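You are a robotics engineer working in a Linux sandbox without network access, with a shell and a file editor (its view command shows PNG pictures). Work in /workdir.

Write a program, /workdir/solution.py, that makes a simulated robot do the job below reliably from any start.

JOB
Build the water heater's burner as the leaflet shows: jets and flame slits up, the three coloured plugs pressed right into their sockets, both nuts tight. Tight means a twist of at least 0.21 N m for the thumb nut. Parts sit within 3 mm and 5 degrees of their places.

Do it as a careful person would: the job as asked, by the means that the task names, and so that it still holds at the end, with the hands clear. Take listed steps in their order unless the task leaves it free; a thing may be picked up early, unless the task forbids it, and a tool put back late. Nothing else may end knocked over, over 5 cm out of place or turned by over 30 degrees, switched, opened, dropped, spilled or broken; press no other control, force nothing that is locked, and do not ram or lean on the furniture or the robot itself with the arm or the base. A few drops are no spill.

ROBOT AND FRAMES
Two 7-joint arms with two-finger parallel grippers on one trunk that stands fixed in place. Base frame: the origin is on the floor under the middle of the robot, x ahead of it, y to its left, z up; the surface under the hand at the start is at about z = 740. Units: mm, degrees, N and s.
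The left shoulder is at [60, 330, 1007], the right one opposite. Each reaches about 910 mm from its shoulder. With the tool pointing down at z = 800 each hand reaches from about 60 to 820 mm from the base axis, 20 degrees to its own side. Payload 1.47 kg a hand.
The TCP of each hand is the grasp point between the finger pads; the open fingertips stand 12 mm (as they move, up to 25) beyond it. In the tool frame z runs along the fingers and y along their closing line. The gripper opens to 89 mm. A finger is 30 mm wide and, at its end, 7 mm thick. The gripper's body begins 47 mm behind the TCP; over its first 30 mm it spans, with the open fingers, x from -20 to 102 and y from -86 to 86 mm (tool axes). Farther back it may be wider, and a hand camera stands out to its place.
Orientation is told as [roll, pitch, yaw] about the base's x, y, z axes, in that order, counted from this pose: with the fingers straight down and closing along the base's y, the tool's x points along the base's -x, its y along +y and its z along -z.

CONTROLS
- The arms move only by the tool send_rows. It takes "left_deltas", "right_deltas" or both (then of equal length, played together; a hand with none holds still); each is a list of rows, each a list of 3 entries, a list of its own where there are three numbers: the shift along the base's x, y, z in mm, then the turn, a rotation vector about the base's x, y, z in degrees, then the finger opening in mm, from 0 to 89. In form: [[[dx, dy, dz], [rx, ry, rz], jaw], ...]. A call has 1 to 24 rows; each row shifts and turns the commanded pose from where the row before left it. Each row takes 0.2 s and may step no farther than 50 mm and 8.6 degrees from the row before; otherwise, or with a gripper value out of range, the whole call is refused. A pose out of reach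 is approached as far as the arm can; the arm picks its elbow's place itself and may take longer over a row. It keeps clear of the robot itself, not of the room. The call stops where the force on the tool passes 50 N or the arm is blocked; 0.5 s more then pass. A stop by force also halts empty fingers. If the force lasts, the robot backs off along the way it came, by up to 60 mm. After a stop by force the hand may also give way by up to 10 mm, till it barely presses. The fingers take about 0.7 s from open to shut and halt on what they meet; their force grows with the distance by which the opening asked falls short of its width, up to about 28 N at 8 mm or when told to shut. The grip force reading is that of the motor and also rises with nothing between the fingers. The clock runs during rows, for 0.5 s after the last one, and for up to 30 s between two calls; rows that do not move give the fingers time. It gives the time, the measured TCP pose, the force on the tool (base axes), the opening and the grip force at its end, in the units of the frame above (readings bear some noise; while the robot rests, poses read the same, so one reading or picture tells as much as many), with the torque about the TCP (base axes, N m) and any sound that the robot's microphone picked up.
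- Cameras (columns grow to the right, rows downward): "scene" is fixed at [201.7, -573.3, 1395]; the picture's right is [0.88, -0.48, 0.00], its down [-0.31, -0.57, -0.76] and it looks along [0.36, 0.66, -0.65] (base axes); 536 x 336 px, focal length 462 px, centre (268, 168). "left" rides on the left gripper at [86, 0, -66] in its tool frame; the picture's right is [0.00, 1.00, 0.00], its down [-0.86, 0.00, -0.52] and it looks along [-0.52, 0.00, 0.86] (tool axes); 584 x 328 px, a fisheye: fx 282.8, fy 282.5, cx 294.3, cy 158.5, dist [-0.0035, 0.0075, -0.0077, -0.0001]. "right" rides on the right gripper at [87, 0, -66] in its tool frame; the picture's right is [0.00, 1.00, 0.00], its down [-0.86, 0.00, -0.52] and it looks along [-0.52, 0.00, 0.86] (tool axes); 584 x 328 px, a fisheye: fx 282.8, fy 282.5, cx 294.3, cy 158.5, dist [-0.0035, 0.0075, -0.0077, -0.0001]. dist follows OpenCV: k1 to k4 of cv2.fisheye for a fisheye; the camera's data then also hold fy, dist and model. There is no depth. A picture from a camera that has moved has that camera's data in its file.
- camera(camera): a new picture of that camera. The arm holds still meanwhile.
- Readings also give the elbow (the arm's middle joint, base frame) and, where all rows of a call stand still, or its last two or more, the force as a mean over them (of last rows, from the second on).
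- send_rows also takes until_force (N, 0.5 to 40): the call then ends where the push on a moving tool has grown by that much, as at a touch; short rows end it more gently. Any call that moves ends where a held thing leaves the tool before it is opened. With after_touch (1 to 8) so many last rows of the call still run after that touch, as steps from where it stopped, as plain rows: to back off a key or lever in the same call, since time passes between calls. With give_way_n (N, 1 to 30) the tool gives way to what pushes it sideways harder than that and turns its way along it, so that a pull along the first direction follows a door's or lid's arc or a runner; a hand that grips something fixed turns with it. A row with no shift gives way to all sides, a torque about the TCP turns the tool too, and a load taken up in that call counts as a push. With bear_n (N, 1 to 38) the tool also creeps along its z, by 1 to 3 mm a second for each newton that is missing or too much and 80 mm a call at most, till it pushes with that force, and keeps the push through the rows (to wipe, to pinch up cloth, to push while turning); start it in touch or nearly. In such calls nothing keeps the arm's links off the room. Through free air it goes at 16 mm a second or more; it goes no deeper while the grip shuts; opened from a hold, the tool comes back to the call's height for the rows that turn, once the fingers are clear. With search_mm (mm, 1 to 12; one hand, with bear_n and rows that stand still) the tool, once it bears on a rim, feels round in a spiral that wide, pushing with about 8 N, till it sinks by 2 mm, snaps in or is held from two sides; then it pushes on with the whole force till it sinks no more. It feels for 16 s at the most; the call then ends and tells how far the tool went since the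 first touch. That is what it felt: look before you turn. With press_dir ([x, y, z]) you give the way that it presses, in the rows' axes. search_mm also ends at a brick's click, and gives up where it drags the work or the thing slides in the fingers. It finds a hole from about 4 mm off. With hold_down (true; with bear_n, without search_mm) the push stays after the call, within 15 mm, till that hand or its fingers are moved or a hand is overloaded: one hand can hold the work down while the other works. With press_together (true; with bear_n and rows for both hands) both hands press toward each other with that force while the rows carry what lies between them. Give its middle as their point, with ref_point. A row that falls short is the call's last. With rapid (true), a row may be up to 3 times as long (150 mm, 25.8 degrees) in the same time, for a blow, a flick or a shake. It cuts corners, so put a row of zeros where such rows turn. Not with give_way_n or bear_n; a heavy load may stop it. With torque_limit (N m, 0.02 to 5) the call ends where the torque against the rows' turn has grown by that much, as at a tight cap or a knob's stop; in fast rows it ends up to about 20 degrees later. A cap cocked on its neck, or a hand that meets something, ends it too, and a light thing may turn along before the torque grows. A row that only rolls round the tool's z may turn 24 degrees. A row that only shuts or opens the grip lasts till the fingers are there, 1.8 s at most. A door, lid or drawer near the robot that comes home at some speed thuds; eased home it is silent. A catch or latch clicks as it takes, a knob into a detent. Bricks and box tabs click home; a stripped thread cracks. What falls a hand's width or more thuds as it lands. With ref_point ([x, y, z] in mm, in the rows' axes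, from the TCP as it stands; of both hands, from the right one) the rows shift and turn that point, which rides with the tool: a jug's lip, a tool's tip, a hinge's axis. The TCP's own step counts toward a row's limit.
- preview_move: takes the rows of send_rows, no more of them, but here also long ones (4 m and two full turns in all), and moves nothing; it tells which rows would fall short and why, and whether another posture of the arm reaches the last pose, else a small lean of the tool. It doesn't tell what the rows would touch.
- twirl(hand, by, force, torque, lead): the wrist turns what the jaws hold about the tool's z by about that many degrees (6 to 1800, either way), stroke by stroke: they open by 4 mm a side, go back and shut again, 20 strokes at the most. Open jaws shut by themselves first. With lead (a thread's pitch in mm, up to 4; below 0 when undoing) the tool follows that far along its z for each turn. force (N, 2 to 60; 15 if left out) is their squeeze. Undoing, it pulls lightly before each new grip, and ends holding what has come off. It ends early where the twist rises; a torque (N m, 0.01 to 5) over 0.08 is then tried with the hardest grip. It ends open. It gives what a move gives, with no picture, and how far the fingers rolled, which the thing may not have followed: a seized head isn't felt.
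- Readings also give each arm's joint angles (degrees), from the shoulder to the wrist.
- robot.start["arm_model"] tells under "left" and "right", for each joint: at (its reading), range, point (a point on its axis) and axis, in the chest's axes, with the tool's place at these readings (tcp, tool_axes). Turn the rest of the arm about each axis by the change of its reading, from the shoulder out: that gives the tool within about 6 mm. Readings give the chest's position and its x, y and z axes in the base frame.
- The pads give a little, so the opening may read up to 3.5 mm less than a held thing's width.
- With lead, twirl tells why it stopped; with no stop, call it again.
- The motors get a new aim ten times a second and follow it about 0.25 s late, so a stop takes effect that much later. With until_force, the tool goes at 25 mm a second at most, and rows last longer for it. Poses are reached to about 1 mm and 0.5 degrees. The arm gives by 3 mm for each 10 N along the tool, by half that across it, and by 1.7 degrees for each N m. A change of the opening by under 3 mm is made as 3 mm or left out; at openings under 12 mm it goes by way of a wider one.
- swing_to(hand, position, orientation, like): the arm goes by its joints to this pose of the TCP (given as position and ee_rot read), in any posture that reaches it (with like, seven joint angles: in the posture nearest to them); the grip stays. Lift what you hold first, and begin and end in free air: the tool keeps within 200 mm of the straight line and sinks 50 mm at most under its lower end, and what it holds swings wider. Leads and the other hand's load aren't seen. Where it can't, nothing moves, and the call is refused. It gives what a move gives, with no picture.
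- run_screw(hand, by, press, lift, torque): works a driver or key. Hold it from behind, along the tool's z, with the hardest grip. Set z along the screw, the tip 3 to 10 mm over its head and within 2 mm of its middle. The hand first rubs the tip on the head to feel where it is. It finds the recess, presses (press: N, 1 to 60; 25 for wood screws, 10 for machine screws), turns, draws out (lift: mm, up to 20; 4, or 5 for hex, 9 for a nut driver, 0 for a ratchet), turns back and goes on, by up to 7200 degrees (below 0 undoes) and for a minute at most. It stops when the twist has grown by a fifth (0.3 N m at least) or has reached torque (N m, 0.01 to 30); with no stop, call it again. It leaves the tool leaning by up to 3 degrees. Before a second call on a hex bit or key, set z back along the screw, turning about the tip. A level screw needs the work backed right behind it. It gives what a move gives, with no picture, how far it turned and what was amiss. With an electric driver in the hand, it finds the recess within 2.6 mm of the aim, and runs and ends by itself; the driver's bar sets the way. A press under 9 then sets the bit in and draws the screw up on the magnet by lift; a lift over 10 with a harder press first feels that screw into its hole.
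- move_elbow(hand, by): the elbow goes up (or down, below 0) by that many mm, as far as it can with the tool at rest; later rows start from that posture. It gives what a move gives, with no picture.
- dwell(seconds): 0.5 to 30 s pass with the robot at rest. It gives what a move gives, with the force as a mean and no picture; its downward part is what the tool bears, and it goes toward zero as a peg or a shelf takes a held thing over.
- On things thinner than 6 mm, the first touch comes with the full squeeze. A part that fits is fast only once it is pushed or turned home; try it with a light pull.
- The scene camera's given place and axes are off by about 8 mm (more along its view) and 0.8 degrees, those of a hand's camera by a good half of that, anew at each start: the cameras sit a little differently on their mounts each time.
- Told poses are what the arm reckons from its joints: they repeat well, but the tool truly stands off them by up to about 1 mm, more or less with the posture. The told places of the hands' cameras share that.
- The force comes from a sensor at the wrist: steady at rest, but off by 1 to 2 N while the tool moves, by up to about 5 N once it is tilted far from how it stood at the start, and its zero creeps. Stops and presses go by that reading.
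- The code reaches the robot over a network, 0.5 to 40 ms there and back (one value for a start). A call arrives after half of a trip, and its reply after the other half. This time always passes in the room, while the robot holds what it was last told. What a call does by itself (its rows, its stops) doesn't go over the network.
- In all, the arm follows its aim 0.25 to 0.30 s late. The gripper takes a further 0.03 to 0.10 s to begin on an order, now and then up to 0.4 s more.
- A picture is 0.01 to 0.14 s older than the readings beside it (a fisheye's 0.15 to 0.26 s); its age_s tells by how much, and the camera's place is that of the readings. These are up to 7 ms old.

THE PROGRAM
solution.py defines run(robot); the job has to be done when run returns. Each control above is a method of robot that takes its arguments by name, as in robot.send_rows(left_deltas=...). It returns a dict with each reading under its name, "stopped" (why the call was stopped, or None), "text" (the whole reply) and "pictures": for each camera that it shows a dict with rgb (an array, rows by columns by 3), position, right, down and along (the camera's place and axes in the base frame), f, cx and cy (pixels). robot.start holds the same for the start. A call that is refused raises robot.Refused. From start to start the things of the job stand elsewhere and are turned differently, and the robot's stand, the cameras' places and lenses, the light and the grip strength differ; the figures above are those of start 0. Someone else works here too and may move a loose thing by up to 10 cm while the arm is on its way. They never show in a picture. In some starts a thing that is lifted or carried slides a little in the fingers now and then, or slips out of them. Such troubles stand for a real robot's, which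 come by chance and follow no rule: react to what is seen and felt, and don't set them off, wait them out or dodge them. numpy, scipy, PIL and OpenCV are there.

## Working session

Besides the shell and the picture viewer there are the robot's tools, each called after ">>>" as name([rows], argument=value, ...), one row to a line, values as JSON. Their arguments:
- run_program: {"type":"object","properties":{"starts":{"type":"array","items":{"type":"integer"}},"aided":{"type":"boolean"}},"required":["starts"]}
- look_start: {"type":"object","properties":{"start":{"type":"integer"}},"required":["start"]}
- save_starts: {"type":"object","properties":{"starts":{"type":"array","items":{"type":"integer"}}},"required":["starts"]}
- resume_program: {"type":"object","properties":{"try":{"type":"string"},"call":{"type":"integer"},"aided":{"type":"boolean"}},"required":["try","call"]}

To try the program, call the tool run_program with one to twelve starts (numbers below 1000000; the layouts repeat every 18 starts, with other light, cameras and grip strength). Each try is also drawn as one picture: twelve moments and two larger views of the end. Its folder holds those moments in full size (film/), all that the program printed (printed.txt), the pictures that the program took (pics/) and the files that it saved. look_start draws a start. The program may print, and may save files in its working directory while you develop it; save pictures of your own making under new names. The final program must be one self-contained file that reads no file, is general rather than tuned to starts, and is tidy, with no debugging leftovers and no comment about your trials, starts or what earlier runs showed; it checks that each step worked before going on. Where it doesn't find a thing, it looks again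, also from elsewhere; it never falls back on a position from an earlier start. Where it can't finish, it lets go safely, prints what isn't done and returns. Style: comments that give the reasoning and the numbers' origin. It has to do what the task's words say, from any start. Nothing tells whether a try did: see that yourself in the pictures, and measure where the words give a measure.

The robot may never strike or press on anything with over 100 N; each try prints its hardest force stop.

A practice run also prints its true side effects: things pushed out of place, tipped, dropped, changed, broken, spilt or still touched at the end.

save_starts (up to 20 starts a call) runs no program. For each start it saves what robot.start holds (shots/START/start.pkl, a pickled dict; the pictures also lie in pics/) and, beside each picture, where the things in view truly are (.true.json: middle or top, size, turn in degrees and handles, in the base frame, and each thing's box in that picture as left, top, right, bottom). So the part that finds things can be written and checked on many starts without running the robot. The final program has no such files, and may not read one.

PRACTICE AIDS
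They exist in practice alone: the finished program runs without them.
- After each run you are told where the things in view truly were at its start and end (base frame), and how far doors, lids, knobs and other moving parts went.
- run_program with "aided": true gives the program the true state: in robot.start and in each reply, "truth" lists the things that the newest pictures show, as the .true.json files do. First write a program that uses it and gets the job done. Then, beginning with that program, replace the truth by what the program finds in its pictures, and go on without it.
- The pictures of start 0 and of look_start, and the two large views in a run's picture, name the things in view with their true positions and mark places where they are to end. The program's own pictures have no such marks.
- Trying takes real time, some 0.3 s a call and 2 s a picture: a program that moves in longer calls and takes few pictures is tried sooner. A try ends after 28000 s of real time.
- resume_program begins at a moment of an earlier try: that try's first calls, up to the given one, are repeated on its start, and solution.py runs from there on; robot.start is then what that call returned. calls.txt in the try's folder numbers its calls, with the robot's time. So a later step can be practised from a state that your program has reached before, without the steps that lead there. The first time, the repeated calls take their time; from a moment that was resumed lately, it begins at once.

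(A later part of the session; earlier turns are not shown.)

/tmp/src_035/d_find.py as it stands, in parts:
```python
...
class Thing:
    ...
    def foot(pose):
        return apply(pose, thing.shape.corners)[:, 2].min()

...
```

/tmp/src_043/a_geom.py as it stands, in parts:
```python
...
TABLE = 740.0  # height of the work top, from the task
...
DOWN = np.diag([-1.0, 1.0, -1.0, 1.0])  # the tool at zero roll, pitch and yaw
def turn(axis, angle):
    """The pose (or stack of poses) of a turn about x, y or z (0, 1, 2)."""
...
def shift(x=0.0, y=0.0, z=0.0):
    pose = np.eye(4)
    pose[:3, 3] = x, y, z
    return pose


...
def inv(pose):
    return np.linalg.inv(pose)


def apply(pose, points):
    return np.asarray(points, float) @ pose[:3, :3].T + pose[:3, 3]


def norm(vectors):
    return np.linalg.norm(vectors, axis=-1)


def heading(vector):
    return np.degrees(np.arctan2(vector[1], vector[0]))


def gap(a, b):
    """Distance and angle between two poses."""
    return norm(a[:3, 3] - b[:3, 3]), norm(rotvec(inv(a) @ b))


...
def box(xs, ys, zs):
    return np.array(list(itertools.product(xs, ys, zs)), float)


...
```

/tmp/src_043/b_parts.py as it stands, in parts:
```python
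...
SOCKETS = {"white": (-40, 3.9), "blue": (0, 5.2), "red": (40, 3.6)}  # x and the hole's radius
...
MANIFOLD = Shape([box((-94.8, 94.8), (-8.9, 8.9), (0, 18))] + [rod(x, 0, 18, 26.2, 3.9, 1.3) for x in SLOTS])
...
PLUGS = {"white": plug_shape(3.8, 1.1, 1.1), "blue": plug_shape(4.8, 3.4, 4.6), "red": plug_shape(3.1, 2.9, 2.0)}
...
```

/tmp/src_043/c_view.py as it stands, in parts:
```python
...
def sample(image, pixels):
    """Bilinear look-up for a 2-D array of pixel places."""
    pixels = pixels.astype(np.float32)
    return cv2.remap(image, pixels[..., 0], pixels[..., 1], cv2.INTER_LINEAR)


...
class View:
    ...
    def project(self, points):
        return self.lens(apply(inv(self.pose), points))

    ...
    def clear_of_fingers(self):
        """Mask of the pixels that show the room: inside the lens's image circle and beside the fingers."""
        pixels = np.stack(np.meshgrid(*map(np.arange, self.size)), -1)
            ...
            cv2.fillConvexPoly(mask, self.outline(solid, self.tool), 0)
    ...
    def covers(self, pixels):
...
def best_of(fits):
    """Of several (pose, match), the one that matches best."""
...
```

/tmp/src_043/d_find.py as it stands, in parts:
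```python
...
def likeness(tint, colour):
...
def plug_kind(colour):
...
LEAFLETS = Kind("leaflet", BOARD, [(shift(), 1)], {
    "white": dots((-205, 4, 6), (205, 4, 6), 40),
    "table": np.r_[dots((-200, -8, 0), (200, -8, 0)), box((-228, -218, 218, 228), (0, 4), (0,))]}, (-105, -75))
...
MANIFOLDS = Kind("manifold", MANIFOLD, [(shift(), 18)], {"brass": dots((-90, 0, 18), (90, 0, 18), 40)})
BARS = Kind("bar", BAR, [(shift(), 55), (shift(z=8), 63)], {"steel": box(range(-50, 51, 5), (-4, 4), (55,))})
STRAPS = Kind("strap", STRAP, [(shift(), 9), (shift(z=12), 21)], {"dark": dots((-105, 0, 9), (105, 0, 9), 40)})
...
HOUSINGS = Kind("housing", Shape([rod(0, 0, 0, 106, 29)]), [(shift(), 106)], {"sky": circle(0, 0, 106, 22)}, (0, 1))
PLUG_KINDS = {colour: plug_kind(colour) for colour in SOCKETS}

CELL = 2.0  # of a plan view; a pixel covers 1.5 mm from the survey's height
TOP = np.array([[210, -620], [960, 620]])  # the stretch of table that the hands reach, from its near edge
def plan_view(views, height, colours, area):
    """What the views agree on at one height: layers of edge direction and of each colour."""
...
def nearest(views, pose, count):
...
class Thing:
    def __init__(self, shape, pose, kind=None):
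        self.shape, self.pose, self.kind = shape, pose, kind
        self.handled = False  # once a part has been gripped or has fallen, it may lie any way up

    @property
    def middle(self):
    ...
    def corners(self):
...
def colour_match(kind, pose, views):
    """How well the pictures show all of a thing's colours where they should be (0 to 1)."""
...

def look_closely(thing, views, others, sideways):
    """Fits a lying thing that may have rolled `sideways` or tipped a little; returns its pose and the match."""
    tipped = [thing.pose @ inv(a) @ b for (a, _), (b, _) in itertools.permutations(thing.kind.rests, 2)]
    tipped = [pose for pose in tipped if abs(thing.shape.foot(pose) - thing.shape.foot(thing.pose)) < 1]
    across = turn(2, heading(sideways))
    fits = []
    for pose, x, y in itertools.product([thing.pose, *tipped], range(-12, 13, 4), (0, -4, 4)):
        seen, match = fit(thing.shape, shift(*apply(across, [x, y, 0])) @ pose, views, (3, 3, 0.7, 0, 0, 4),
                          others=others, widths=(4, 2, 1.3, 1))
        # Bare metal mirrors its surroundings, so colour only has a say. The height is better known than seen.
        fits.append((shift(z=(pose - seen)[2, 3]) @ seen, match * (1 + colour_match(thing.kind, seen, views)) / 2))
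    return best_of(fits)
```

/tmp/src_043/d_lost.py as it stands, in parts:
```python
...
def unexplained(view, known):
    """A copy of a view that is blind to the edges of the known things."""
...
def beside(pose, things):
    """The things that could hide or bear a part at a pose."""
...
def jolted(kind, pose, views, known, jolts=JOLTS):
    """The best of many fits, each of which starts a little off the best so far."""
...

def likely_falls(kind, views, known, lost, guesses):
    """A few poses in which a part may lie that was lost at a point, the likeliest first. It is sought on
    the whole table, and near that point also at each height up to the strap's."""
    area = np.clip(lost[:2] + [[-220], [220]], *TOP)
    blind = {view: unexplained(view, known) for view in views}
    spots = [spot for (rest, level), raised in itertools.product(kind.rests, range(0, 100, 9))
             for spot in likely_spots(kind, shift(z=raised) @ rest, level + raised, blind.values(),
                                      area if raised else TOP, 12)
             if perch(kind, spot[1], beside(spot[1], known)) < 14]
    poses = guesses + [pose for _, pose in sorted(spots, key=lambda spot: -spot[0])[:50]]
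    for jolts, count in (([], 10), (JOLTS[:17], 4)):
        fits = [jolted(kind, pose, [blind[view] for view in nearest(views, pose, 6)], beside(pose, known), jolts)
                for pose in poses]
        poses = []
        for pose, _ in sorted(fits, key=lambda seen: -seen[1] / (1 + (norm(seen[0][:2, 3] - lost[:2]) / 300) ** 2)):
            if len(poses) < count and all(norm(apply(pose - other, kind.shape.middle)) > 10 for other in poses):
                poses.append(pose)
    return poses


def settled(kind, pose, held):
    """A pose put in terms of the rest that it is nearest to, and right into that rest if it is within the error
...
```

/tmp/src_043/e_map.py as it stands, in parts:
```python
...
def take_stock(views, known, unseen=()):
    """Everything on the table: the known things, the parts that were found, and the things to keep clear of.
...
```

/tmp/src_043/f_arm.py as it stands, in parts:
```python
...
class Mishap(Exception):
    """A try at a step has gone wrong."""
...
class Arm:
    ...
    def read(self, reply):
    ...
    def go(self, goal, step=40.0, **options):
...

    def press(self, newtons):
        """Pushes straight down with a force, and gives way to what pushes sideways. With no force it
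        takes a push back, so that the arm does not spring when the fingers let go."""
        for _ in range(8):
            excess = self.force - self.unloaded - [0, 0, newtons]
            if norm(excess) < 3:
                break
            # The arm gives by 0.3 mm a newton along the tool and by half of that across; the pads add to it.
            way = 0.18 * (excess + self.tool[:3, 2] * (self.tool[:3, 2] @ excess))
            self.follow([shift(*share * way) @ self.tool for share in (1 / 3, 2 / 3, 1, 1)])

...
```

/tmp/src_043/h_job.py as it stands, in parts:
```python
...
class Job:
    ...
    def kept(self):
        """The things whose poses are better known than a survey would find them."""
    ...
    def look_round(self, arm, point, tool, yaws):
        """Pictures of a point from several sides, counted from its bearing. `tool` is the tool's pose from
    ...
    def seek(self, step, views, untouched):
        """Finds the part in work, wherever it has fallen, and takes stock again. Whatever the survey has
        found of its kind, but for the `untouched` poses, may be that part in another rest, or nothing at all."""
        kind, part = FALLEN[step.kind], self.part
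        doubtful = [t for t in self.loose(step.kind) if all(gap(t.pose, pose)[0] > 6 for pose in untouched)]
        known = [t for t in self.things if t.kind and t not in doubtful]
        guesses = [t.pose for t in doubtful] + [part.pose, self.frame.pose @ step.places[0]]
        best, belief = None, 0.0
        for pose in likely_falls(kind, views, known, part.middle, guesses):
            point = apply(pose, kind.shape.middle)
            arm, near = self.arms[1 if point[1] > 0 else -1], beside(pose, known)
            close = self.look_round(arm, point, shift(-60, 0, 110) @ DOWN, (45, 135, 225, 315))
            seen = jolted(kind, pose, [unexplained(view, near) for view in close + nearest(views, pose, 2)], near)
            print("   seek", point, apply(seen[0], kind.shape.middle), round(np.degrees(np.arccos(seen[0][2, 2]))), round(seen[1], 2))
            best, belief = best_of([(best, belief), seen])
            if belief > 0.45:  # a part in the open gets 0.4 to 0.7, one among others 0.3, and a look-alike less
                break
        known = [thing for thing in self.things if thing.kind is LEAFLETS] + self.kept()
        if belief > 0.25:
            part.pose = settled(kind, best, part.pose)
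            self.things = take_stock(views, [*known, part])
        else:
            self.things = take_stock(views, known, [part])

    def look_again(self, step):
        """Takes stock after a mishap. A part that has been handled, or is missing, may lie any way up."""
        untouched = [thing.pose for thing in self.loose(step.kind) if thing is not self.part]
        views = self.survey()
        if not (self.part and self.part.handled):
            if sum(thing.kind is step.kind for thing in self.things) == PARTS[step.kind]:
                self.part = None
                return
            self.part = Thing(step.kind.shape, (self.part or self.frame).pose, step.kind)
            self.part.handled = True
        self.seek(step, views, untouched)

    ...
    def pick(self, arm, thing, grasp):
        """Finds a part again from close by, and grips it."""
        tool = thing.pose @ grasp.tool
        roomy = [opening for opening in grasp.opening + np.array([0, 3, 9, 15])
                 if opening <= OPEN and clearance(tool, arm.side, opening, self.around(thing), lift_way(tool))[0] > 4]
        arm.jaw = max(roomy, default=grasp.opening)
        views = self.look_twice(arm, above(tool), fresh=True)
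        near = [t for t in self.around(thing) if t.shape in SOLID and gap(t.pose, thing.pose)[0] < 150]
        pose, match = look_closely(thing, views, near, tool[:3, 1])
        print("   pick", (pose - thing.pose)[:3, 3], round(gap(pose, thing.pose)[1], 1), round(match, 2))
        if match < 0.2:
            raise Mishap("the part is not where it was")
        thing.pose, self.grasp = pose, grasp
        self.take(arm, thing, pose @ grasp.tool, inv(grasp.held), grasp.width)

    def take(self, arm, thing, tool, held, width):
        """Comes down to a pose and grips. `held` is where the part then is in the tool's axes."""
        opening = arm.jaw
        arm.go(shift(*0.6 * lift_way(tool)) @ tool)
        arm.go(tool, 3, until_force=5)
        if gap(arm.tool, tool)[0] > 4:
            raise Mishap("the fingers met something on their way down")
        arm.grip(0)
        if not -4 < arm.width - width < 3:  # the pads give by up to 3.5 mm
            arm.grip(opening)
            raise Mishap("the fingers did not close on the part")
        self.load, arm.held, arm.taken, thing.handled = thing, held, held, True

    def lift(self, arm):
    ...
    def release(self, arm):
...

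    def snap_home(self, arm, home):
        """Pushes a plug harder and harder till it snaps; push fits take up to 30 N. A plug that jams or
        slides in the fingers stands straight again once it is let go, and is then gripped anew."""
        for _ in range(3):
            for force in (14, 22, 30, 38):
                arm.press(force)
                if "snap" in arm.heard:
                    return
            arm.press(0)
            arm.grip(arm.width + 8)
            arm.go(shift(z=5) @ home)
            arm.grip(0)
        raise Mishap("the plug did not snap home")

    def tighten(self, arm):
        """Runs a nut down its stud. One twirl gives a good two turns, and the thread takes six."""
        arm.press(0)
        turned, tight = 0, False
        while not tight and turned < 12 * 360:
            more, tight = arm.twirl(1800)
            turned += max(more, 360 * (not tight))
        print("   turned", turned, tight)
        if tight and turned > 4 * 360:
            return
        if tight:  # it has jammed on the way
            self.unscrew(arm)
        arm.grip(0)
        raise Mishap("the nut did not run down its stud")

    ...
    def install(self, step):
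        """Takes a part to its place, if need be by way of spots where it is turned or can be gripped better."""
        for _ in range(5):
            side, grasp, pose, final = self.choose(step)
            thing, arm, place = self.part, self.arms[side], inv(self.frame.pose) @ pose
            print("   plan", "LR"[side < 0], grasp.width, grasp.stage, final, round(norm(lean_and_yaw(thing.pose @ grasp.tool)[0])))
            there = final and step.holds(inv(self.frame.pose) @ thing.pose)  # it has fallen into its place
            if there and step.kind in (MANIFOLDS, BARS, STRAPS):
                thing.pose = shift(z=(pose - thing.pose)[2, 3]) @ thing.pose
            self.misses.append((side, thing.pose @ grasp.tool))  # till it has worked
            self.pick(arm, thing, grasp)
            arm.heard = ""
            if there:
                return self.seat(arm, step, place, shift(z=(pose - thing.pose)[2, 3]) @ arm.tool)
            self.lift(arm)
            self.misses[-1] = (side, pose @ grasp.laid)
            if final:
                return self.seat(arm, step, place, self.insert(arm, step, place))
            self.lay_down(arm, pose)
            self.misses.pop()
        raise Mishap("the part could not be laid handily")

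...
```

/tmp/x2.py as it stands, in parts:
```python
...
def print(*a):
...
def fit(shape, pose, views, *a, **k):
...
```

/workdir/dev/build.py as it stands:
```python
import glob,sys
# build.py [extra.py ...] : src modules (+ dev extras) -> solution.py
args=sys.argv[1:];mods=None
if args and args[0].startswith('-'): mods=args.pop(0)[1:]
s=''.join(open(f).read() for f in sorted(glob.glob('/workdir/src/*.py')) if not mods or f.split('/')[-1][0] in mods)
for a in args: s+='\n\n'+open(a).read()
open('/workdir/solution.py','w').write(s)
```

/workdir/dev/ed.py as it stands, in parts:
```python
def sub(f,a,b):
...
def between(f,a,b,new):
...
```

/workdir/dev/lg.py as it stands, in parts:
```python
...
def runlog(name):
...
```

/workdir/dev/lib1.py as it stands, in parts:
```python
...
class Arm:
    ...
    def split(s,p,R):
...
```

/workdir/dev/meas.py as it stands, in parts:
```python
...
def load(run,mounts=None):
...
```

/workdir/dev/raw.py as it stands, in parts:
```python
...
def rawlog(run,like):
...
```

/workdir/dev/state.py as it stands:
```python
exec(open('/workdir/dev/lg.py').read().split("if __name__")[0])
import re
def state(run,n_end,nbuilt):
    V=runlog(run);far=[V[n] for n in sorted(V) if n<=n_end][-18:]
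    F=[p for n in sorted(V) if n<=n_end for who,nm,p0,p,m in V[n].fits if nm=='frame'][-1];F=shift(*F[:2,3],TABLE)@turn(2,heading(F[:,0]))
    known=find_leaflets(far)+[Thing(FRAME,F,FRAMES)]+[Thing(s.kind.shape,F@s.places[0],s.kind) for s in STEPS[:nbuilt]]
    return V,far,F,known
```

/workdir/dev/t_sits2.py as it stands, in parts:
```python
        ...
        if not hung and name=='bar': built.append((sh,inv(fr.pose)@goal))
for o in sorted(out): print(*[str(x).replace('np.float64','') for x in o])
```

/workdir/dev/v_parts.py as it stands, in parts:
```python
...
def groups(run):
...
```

```bash
cd /workdir && cat > dev/t_snap.py <<'E'
import glob,re,sys,numpy as np
rows=[]
for f in sorted(sum([glob.glob(f'/workdir/runs/{a}*/trace.txt') for a in sys.argv[1:]],[])):
    L=open(f).read().split('\n');step='';on=False
    for i,l in enumerate(L):
        if re.match(r'(white|blue|red) plug$',l): step=l
        if re.match(r'(bar|jet|clamp|thumb) ',l) and ':' not in l: step=''
        m=re.search(r'j(\S+) .*p\[ *(\S+) +(\S+) +(\S+?) *\] F\[ *(\S+) +(\S+) +(\S+?) *\].*?\] w([-\d.]+)',l)
        if m: p=np.array([float(x) for x in m.groups()[1:4]]);F=float(m[7]);j=float(m[1])
        if l.startswith('   touch') and step:
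            h=float(l.split()[1]);home=p-[0,0,h];on=True;log=[];h0=h
        elif on and m:
            log.append((round(p[2]-home[2],1),round(np.hypot(*(p-home)[:2]),1),F,j,float(m[8])))
        if on and 'snap' in l and step:
            rows.append((f.split('/')[-2],step,h0,log));on=False
z=np.array([r[3][-1][0] for r in rows if r[3]]);print(len(rows),'height at snap',np.percentile(z,[0,1,5,25,50,75,95,100]))
zz=np.array([min([x[0] for x in r[3][:-1]],default=r[2]) for r in rows if r[3]]);print('lowest before the snap call',np.percentile(zz,[0,1,5,25,50,75,95,100]))
print('aside',np.percentile([max(x[1] for x in r[3]) for r in rows if r[3]],[50,95,99,100]))
print('force',np.percentile([max(x[2] for x in r[3]) for r in rows if r[3]],[50,95,99,100]))
for r in rows:
    if r[3] and (min(x[0] for x in r[3])<-4.5 or any(x[3]>0 for x in r[3]) or max(x[2] for x in r[3])>22): print(r[:3],' '.join(f"{x[0]}/{int(x[2])}"+(f"[{x[4]}]" if x[3] else '') for x in r[3][:40]))
E
python3 dev/t_snap.py 02 03 042 044
```

```text
Traceback (most recent call last):
  File "/workdir/dev/t_snap.py", line 11, in <module>
    h=float(l.split()[1]);home=p-[0,0,h];on=True;log=[];h0=h
ValueError: could not convert string to float: '(0,'
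```

```bash
cd /workdir && sed -i "s/h=float(l.split()\[1\])/h=float(re.findall(r'(?<![v\\\\d.])-?\\\\d+\\\\.\\\\d',l)[-1])/" dev/t_snap.py && grep -n "h=float" dev/t_snap.py && grep -h "   touch" runs/030*/trace.txt | head -2; python3 dev/t_snap.py 029 03 042 044
```

```text
11:            h=float(re.findall(r'(?<![v\d.])-?\d+\.\d',l)[-1]);home=p-[0,0,h];on=True;log=[];h0=h
123 height at snap [-4.3   -3.068 -1.45  -0.5   -0.1    0.1    0.59   3.3  ]
lowest before the snap call [-5.8   -3.482  1.02   3.3    3.6    3.95   4.39   5.6  ]
aside [0.5 1.3 1.6 4.4]
force [12.9   17.09  27.814 37.1  ]
('035_start114', 'red plug', 5.2) 5.3/0 4.7/8 4.4/9 4.3/10 4.0/11 3.6/13 2.7/15 1.2/14 -0.7/14 -2.5/15 -3.4/15 -3.5/18 -3.6/20 -3.6/20 -3.7/26 -3.8/28 -3.8/27 -3.9/27 -4.4/28 -4.6/33 -4.7/35 -4.8/34 -4.9/37 -4.9/35 -4.7/15 -4.5/8 -4.7/5 -4.7/4 -4.7/2 -4.6/0 -4.6/2 -4.6/2 -5.8/0[22.9] 5.8/0[22.9] 5.6/0 5.4/9 4.8/9 3.3/7
('042_start3010', 'red plug', 4.8) 4.8/0 4.7/5 4.3/10 3.9/11 3.9/11 3.9/11 3.6/13 1.9/14 -0.7/14 -3.4/12 -3.7/17 -3.8/19 -3.9/21 -3.9/24 -4.3/26
('044_start3020', 'red plug', 4.9) 5.0/0 4.4/9 4.4/9 3.9/10 3.8/11 2.3/14 1.0/16 -1.1/12 -1.2/18 -1.2/17 -1.3/20 -1.4/19 -1.5/28 -1.6/27 -2.6/25
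```

```bash
cd /workdir && python3 - <<'E'
exec(open('dev/ed.py').read())
# pressing
sub('f_arm.py','''    def press(self, newtons):
        """Pushes straight down with a force, and gives way to what pushes sideways. With no force it
        takes a push back, so that the arm does not spring when the fingers let go."""''','''    def press(self, newtons, lowest=TABLE):
        """Pushes straight down with a force, but not on past a height, and gives way to what pushes sideways.
        With no force it takes a push back, so that the arm does not spring when the fingers let go."""''')
sub('f_arm.py','if norm(excess) < 3:','if norm(excess) < 3 or self.tool[2, 3] < lowest:')
between('h_job.py','    def snap_home(self, arm, home):','    def tighten(self, arm):','''    def snap_home(self, arm, home):
        """Pushes a plug harder and harder till it snaps; push fits take up to 30 N. One that is cocked slides in
        the fingers instead, and would be levered out if the hand went on past `home`. Let go, it stands
        straight on its fit, 5 mm above home, and is gripped anew."""
        plug, grip = self.load, (shift(z=5) @ home, arm.held, arm.width)
        for _ in range(3):
            for force in (14, 22, 30):
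                arm.press(force, home[2, 3] - 2)
                if "snap" in arm.heard:
                    return
            self.release(arm)
            self.take(arm, plug, *grip)
        raise Mishap("the plug did not snap home")

''')
# along the length
between('d_find.py','def look_closely(thing, views, others, sideways):',None,'''def slid_along(kind, pose, views):
    """Where on its own line a long part shows its colour rather than the table's, within 100 mm of a pose."""
    (colour, points), = kind.paint.items()
    half = round(kind.shape.corners[:, 0].max())
    line = apply(pose, box(range(-half - 100, half + 101), (-4, 4), points[:1, 2])).reshape(-1, 2, 3)
    votes = 0
    for view in views:
        pixels = view.project(line)
        tint = view.tint(sample(view.rgb, pixels))
        votes = votes + np.sum(view.covers(pixels) * (likeness(tint, colour) - likeness(tint, "table")), 1)
    return pose @ shift(np.argmax(np.convolve(votes, np.ones(2 * half + 1), "valid")) - 100)


def look_closely(thing, views, others, sideways):
    """Fits a lying thing that may have rolled `sideways` or tipped a little; returns its pose and the match."""

    def fitted(pose):
        seen, match = fit(thing.shape, pose, views, (3, 3, 0.7, 0, 0, 4), others=others, widths=(4, 2, 1.3, 1))
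        # Bare metal mirrors its surroundings, so colour only has a say. The height is better known than seen.
        return shift(z=(pose - seen)[2, 3]) @ seen, match * (1 + colour_match(thing.kind, seen, views)) / 2

    tipped = [thing.pose @ inv(a) @ b for (a, _), (b, _) in itertools.permutations(thing.kind.rests, 2)]
    tipped = [pose for pose in tipped if abs(thing.shape.foot(pose) - thing.shape.foot(thing.pose)) < 1]
    across = turn(2, heading(sideways))
    best = best_of(fitted(shift(*apply(across, [x, y, 0])) @ pose)
                   for pose, x, y in itertools.product([thing.pose, *tipped], range(-12, 13, 4), (0, -4, 4)))
    if thing.kind in LONG:  # moved along its length, its edges would still match nearly as well
        return best_of([best, fitted(slid_along(thing.kind, best[0], views))])
    return best
''')
sub('d_find.py','''PLUG_KINDS = {colour: plug_kind(colour) for colour in SOCKETS}
''','''PLUG_KINDS = {colour: plug_kind(colour) for colour in SOCKETS}
LONG = (MANIFOLDS, BARS, STRAPS)
''')
sub('h_job.py','if there and step.kind in (MANIFOLDS, BARS, STRAPS):','if there and step.kind in LONG:')
sub('h_job.py','''        if match < 0.2:
''','''        if match < 0.2 or gap(pose, thing.pose)[0] > 25:  # farther off, the grasp has to be planned anew
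''')
# the search
sub('d_find.py','''        self.handled = False  # once a part has been gripped or has fallen, it may lie any way up
''','''        self.handled = False  # once a part has been gripped or has fallen, it may lie any way up
        self.trail = []  # where it was lost, and where it has been thought to lie since
''')
sub('h_job.py','''        self.load, arm.held, arm.taken, thing.handled = thing, held, held, True
''','''        self.load, arm.held, arm.taken = thing, held, held
        thing.handled, thing.trail = True, []
''')
sub('d_lost.py','''def likely_falls(kind, views, known, lost, guesses):''','''def near_edge(views):
    """The x at which the table begins."""
    share = plan_view(views, TABLE, ["table"], TOP)[..., 2].mean(1)
    return TOP[0, 0] + CELL * np.argmax(share > share.max() / 2)


def likely_falls(kind, views, known, lost, guesses):''')
sub('d_lost.py','''    area = np.clip(lost[:2] + [[-220], [220]], *TOP)
''','''    top = np.maximum(TOP, [near_edge(views) + 20, -np.inf])  # the table's edge itself looks like a part's
    area = np.clip(lost[:2] + [[-220], [220]], *top)
''')
sub('d_lost.py','area if raised else TOP, 12)','area if raised else top, 12)')
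between('h_job.py','        best, belief = None, 0.0\n        for pose in likely_falls','    def look_again(self, step):','''        part.trail = lost, *in_vain = part.trail or [part.middle]
        finds = []
        for guess in likely_falls(kind, views, known, lost, guesses):
            point = apply(guess, kind.shape.middle)
            arm, near = self.arms[1 if point[1] > 0 else -1], beside(guess, known)
            close = self.look_round(arm, point, shift(-60, 0, 110) @ DOWN, (45, 135, 225, 315))
            close = [unexplained(view, near) for view in close + nearest(views, guess, 2)]
            pose, belief = jolted(kind, guess, close, near)
            print("   seek", point, apply(pose, kind.shape.middle), round(np.degrees(np.arccos(pose[2, 2]))), round(belief, 2))
            # A part in the open gets 0.4 to 0.7, one among others 0.3, and a look-alike less. Most often
            # it lies right below where it was lost. A find that has led to nothing ranks lower the next time.
            point = apply(pose, kind.shape.middle)
            odds = belief * np.interp(norm((point - lost)[:2]), (30, 100), (1.4, 1))
            if odds > 0.25:
                finds.append((pose, odds * 0.6 ** sum(norm(point - old) < 20 for old in in_vain)))
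            if belief > 0.45:
                break
        known = [thing for thing in self.things if thing.kind is LEAFLETS] + self.kept()
        if finds:
            part.pose = settled(kind, best_of(finds)[0], part.pose)
            part.trail.append(part.middle)
            self.things = take_stock(views, [*known, part])
        else:
            self.things = take_stock(views, known, [part])

''')
E
cat dev/ed.py; tail -c 300 src/d_find.py; head -5 src/d_lost.py; grep -n "def likely_falls" -A24 src/d_lost.py
```

```text
def sub(f,a,b):
    f='/workdir/src/'+f if '/' not in f else f
    s=open(f).read(); assert s.count(a)==1,(f,a,s.count(a)); open(f,'w').write(s.replace(a,b))
def between(f,a,b,new):
    f='/workdir/src/'+f if '/' not in f else f
    s=open(f).read(); i=s.index(a); j=s.index(b,i) if b else len(s); open(f,'w').write(s[:i]+new+s[j:])
                 for pose, x, y in itertools.product([thing.pose, *tipped], range(-12, 13, 4), (0, -4, 4)))
    if thing.kind in LONG:  # moved along its length, its edges would still match nearly as well
        return best_of([best, fitted(slid_along(thing.kind, best[0], views))])
    return best


# ---------------------------------------------------------------------------------------------
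# Finding a part that has fallen: it may lie any way up, aslant, and on top of other things.
# ---------------------------------------------------------------------------------------------
92:def likely_falls(kind, views, known, lost, guesses):
93-    """A few poses in which a part may lie that was lost at a point, the likeliest first. It is sought on
94-    the whole table, and near that point also at each height up to the strap's."""
95-    top = np.maximum(TOP, [near_edge(views) + 20, -np.inf])  # the table's edge itself looks like a part's
96-    area = np.clip(lost[:2] + [[-220], [220]], *top)
97-    blind = {view: unexplained(view, known) for view in views}
98-    spots = [spot for (rest, level), raised in itertools.product(kind.rests, range(0, 100, 9))
99-             for spot in likely_spots(kind, shift(z=raised) @ rest, level + raised, blind.values(),
100-                                      area if raised else top, 12)
101-             if perch(kind, spot[1], beside(spot[1], known)) < 14]
102-    poses = guesses + [pose for _, pose in sorted(spots, key=lambda spot: -spot[0])[:50]]
103-    for jolts, count in (([], 10), (JOLTS[:17], 4)):
104-        fits = [jolted(kind, pose, [blind[view] for view in nearest(views, pose, 6)], beside(pose, known), jolts)
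105-                for pose in poses]
106-        poses = []
107-        for pose, _ in sorted(fits, key=lambda seen: -seen[1] / (1 + (norm(seen[0][:2, 3] - lost[:2]) / 300) ** 2)):
108-            if len(poses) < count and all(norm(apply(pose - other, kind.shape.middle)) > 10 for other in poses):
109-                poses.append(pose)
110-    return poses
111-
112-
113-def settled(kind, pose, held):
114-    """A pose put in terms of the rest that it is nearest to, and right into that rest if it is within the error
115-    of a fit. Round parts look alike at any turn about their axis, the others at a half turn. A plug that
116-    stands in its socket is given the turn in which it was last `held`."""
```

```bash
cd /workdir && python3 - <<'E'
exec(open('dev/ed.py').read())
sub('h_job.py','''        part.trail = lost, *in_vain = part.trail or [part.middle]
''','''        part.trail = part.trail or [part.middle]
        lost, *in_vain = part.trail
''')
between('h_job.py','            # A part in the open gets 0.4 to 0.7, one among others 0.3, and a look-alike less. Most','            if belief > 0.45:','''            # A part in the open gets 0.4 to 0.7, one among others 0.3, and a look-alike less. Most often
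            # it lies right below where it was lost, and less often where it has been tried for in vain.
            point = apply(pose, kind.shape.middle)
            odds = belief * np.interp(norm((point - lost)[:2]), (30, 100), (1.4, 1))
            odds *= 0.6 ** sum(norm(point - old) < 20 for old in in_vain)
            if max(belief, odds) > 0.25:
                finds.append((pose, odds))
''')
E
cat > /tmp/t8.py <<'E'
exec(open('/workdir/dev/raw.py').read())
cv2.setNumThreads(0)
from multiprocessing import Pool
K={k.name:k for k in LONG}
def one(f):
    run=f.split('/')[-2];V=runlog(run);out=[];ks=sorted(V)
    for i,n in enumerate(ks):
        for who,name,p0,p,m in V[n].fits:
            if who=='pick' and name in K:
                k=K[name];vs=[V[ks[i-1]],V[n]]
                def fitted(pose):
                    seen,match=fit(k.shape,pose,vs,(3,3,.7,0,0,4),widths=(4,2,1.3,1));return seen,match*(1+colour_match(k,seen,vs))/2
                def go(d):
                    a=best_of(fitted(p@shift(d+e)) for e in ((0,-4,4) if d else (0,)));return (inv(p)@best_of([a,fitted(slid_along(k,a[0],vs))])[0])[0,3]
                out.append((name,run,n,m,go(0),[go(d) for d in (-60,-25,25,60)] if i%3==0 or name!='bar' else None))
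    return out
fs=sorted(sum([glob.glob(f'/workdir/runs/{a}*/log.pkl') for a in ('035','036','042','044')],[]))
with Pool(2) as P: out=sum(P.map(one,fs,1),[])
for name in K:
    o=[x for x in out if x[0]==name];print(name,len(o),'changed',[(x[1],x[2],round(x[3],2),round(x[4],1)) for x in o if abs(x[4])>1.5])
    print('  recovered',np.mean([np.abs(x[5])<4 for x in o if x[5]],0))
V=rawlog('043_start3020','044_start3020');vs=[V[90],V[93]]
for v in vs: v.opening=41;v.free=v.clear_of_fingers()
print(look_closely(Thing(MANIFOLD,shift(672.2,-50.7,740)@turn(2,85.8),MANIFOLDS),vs,[],vs[1].tool[:3,1]))
E
export OPENBLAS_NUM_THREADS=1; timeout 550 python3 /tmp/t8.py | sed 's/np.float64//g'
```

```text
manifold 37 changed []
  recovered [0.95 0.97 0.97 0.95]
bar 195 changed []
  recovered [0.83 0.87 0.87 0.83]
strap 45 changed [('042_start2030', 613, (0.55), (3.7))]
  recovered [0.91 0.89 0.89 0.89]
(array([[  0.07,  -1.  ,   0.  , 676.95],
       [  1.  ,   0.07,   0.  ,   2.26],
       [  0.  ,   0.  ,   1.  , 740.  ],
       [  0.  ,   0.  ,   0.  ,   1.  ]]), (0.3704821903887117))
```

```bash
cd /workdir && export OPENBLAS_NUM_THREADS=1 && python3 dev/mk_resume.py 044_start3024:700:9:474,245,752 && cat > /tmp/x_probe.py <<'E'
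_whole = _run
def _run(robot):
    if robot.start['t'] > 1000: return _whole(robot)
    job = Job(robot); arm = job.arms[-1]; arm.jaw = 0; arm.unloaded = np.array([-0.3, -0.1, 0])
    def tell(tag):
        r = robot.camera(camera=arm.name); tr = r['truth']; tr = tr['things'] if isinstance(tr, dict) else tr
        print(tag, arm.tool[:3, 3], arm.force, arm.width, [(t['name'], t['centre'], t['yaw']) for t in tr if t['name'] in ('burner frame', 'pilot nozzle')])
    grip = arm.grip
    def g(o): grip(o); tell(f'grip {o}')
    arm.grip = g
    home = shift(z=814.3 - arm.tool[2, 3]) @ arm.tool
    job.load = Thing(PLUGS['blue'], shift(493, -50, 792), PLUG_KINDS['blue']); arm.held = inv(home) @ job.load.pose
    job.snap_home(arm, home); job.release(arm); tell('end')
E
cat dev/hook.py /tmp/x_resume.py /tmp/x_probe.py > /tmp/x2.py; python3 dev/build.py /tmp/x2.py
```

```text
(no output)
```

>>> resume_program(try="043_start3022", call=482, aided=true)

```text
start 3022: the program ran to its end; ended at 734 s after 31 calls; force stops 0; side effects: none; picture: runs/048_start3022/film.png
truly, at the start (base frame, mm): burner frame middle [555.0, -50.0, 794.0], turned -90.0 degrees; jet manifold middle [680.0, -45.0, 753.0], turned -99.0 degrees; burner bar middle [521.0, 179.0, 775.0], turned -95.0 degrees; burner bar middle [518.0, 145.0, 775.0], turned -95.0 degrees; burner bar middle [515.0, 111.0, 775.0], turned -95.0 degrees; burner bar middle [533.0, -224.0, 775.0], turned -90.0 degrees; burner bar middle [533.0, -258.0, 775.0], turned -90.0 degrees; burner bar middle [533.0, -292.0, 775.0], turned -90.0 degrees; clamp strap middle [758.0, -29.0, 756.0], turned -92.0 degrees; thumb nut middle [749.0, 129.0, 747.0], turned 80.0 degrees; thumb nut middle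 [696.0, 98.0, 747.0], turned 111.0 degrees; pilot nozzle middle [400.0, -276.0, 747.0], turned 84.0 degrees; spark plug middle [628.0, -324.0, 747.0], turned 122.0 degrees; flame probe middle [721.0, -214.0, 747.0], turned 102.0 degrees; slotted block middle [518.0, 145.0, 751.0], turned -95.0 degrees; vinegar bottle middle [448.0, 310.0, 793.0], turned -90.0 degrees
truly, at the end (base frame, mm): burner frame middle [555.0, -50.0, 794.0], turned -90.0 degrees; jet manifold middle [572.0, -49.0, 757.0], turned 90.0 degrees; burner bar middle [521.0, 179.0, 775.0], turned -95.0 degrees; burner bar middle [518.0, 145.0, 775.0], turned -95.0 degrees; burner bar middle [515.0, 111.0, 775.0], turned -95.0 degrees; burner bar middle [533.0, -224.0, 775.0], turned -90.0 degrees; burner bar middle [533.0, -258.0, 775.0], turned -90.0 degrees; burner bar middle [533.0, -292.0, 775.0], turned -90.0 degrees; clamp strap middle [758.0, -29.0, 756.0], turned -92.0 degrees; thumb nut middle [749.0, 129.0, 747.0], turned 80.0 degrees; thumb nut middle [696.0, 98.0, 747.0], turned 111.0 degrees; pilot nozzle middle [414.0, -19.0, 748.0], turned 68.0 degrees; spark plug middle [494.0, -10.0, 807.0], turned 165.0 degrees; flame probe middle [721.0, -214.0, 747.0], turned 102.0 degrees; slotted block middle [518.0, 145.0, 751.0], turned -95.0 degrees; slotted block middle [533.0, -258.0, 751.0], turned -90.0 degrees
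grip 22.8 [466.7 -32.9 811.4] [-0.1 -0.2  0.4] 22.8 [('burner frame', [555.0, -50.0, 794.0], -90.0), ('pilot nozzle', [414.0, -19.0, 748.0], 68.0)]
grip 0 [470.4 -34.8 819.5] [-0.1  0.   0.2] 0.0 [('burner frame', [555.0, -50.0, 794.0], -90.0), ('pilot nozzle', [414.0, -19.0, 748.0], 68.0)]
grip 22.8 [470.4 -34.8 819.5] [ 0.1 -0.1  0.2] 22.8 [('burner frame', [555.0, -50.0, 794.0], -90.0), ('pilot nozzle', [414.0, -19.0, 748.0], 68.0)]
Mishap('the fingers did not close on the part') ['snap_home:1745', 'take:1678']
real s 32
```

>>> resume_program(try="043_start3024", call=813, aided=true)

```text
start 3024: the program ran to its end; ended at 2323 s after 403 calls; force stops 0; side effects: none; picture: runs/049_start3024/film.png
truly, at the start (base frame, mm): burner frame middle [482.0, -1.0, 794.0], turned 163.0 degrees; jet manifold middle [677.0, -31.0, 753.0], turned -87.0 degrees; burner bar middle [474.0, 246.0, 775.0], turned -86.0 degrees; burner bar middle [476.0, 212.0, 775.0], turned -86.0 degrees; burner bar middle [479.0, 179.0, 775.0], turned -86.0 degrees; burner bar middle [593.0, -170.0, 775.0], turned -94.0 degrees; burner bar middle [591.0, -204.0, 775.0], turned -94.0 degrees; burner bar middle [588.0, -238.0, 775.0], turned -94.0 degrees; clamp strap middle [791.0, 0.0, 756.0], turned -90.0 degrees; thumb nut middle [586.0, 187.0, 747.0], turned -3.0 degrees; thumb nut middle [685.0, 122.0, 747.0], turned -138.0 degrees; pilot nozzle middle [386.0, -179.0, 747.0], turned 122.0 degrees; spark plug middle [732.0, -26.0, 747.0], turned 60.0 degrees; flame probe middle [493.0, -178.0, 747.0], turned -73.0 degrees; slotted block middle [476.0, 212.0, 751.0], turned -86.0 degrees; vinegar bottle middle [498.0, 360.0, 793.0], turned -90.0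 degrees
truly, at the end (base frame, mm): burner frame middle [480.0, -1.0, 794.0], turned 163.0 degrees; jet manifold middle [474.0, -18.0, 757.0], turned -17.0 degrees; burner bar middle [403.0, 5.0, 799.0], turned 163.0 degrees; burner bar middle [461.0, -13.0, 799.0], turned 163.0 degrees; burner bar middle [517.0, -32.0, 799.0], turned 163.0 degrees; burner bar middle [546.0, -41.0, 799.0], turned -17.0 degrees; burner bar middle [489.0, -23.0, 799.0], turned -17.0 degrees; burner bar middle [432.0, -4.0, 799.0], turned -18.0 degrees; clamp strap middle [475.0, -18.0, 832.0], turned 163.0 degrees; thumb nut middle [367.0, 16.0, 843.0], turned -86.0 degrees; thumb nut middle [583.0, -52.0, 843.0], turned 129.0 degrees; pilot nozzle middle [498.0, 57.0, 807.0], turned -104.0 degrees; spark plug middle [537.0, 45.0, 807.0], turned 151.0 degrees; flame probe middle [460.0, 69.0, 807.0], turned 113.0 degrees; pepper pot middle [388.0, 365.0, 769.0], turned 90.0 degrees; cruet stand middle [448.0, 525.0, 756.0], turned -90.0 degrees
bar 6: resumed
The burner is built.
real s 860
```

```bash
cd /workdir; ls; ls src dev; wc -l src/*; cat dev/final.py
```

```text
dev
pics
runs
shots
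solution.py
src
start0
trace.txt
dev:
build.py
bundle.py
cal.pkl
col.py
conf.py
depths.py
depths2.py
drops.py
ed.py
final.py
gaps.py
hook.py
kin.py
leaf.py
lg.py
lib0.py
lib1.py
logm.py
map0.pkl
map1.pkl
map10.pkl
map11.pkl
map12.pkl
map13.pkl
map14.pkl
map15.pkl
map16.pkl
map17.pkl
map2.pkl
map3.pkl
map4.pkl
map5.pkl
map6.pkl
map7.pkl
map8.pkl
map9.pkl
marg.py
meas.py
mk_resume.py
mont.py
picof.py
raw.py
slides.py
sm.sh
snaps.py
state.py
survey_sol.py
sv.py
t_alike.py
t_along.py
t_along2.py
t_find.py
t_frame.py
t_held.py
t_held2.py
t_ins.py
t_ins2.py
t_lost.py
t_map.py
t_map2.py
t_plan.py
t_re.py
t_sits.py
t_sits2.py
t_slide.py
t_snap.py
t_way.py
tr.sh
unused.py
v0.py
v_hand.py
v_lost.py
v_map.py
v_parts.py
x_collect.py
x_dims.py
x_drops.py
x_hand.py
x_hang.py
x_joint.py
x_prev.py
x_test.py

src:
a_geom.py
b_parts.py
c_view.py
d_find.py
d_lost.py
e_map.py
f_arm.py
g_plan.py
h_job.py
   161 src/a_geom.py
    76 src/b_parts.py
   187 src/c_view.py
   206 src/d_find.py
   126 src/d_lost.py
    78 src/e_map.py
   171 src/f_arm.py
   343 src/g_plan.py
   630 src/h_job.py
  1978 total
# final.py: src without the debug lines -> solution.py
import glob,re
s=''.join(open(f).read() for f in sorted(glob.glob('/workdir/src/*.py')))
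s=''.join(l for l in s.splitlines(True) if not l.lstrip().startswith('print("   ') and not l.rstrip().endswith('# debug'))
open('/workdir/solution.py','w').write(s)
```

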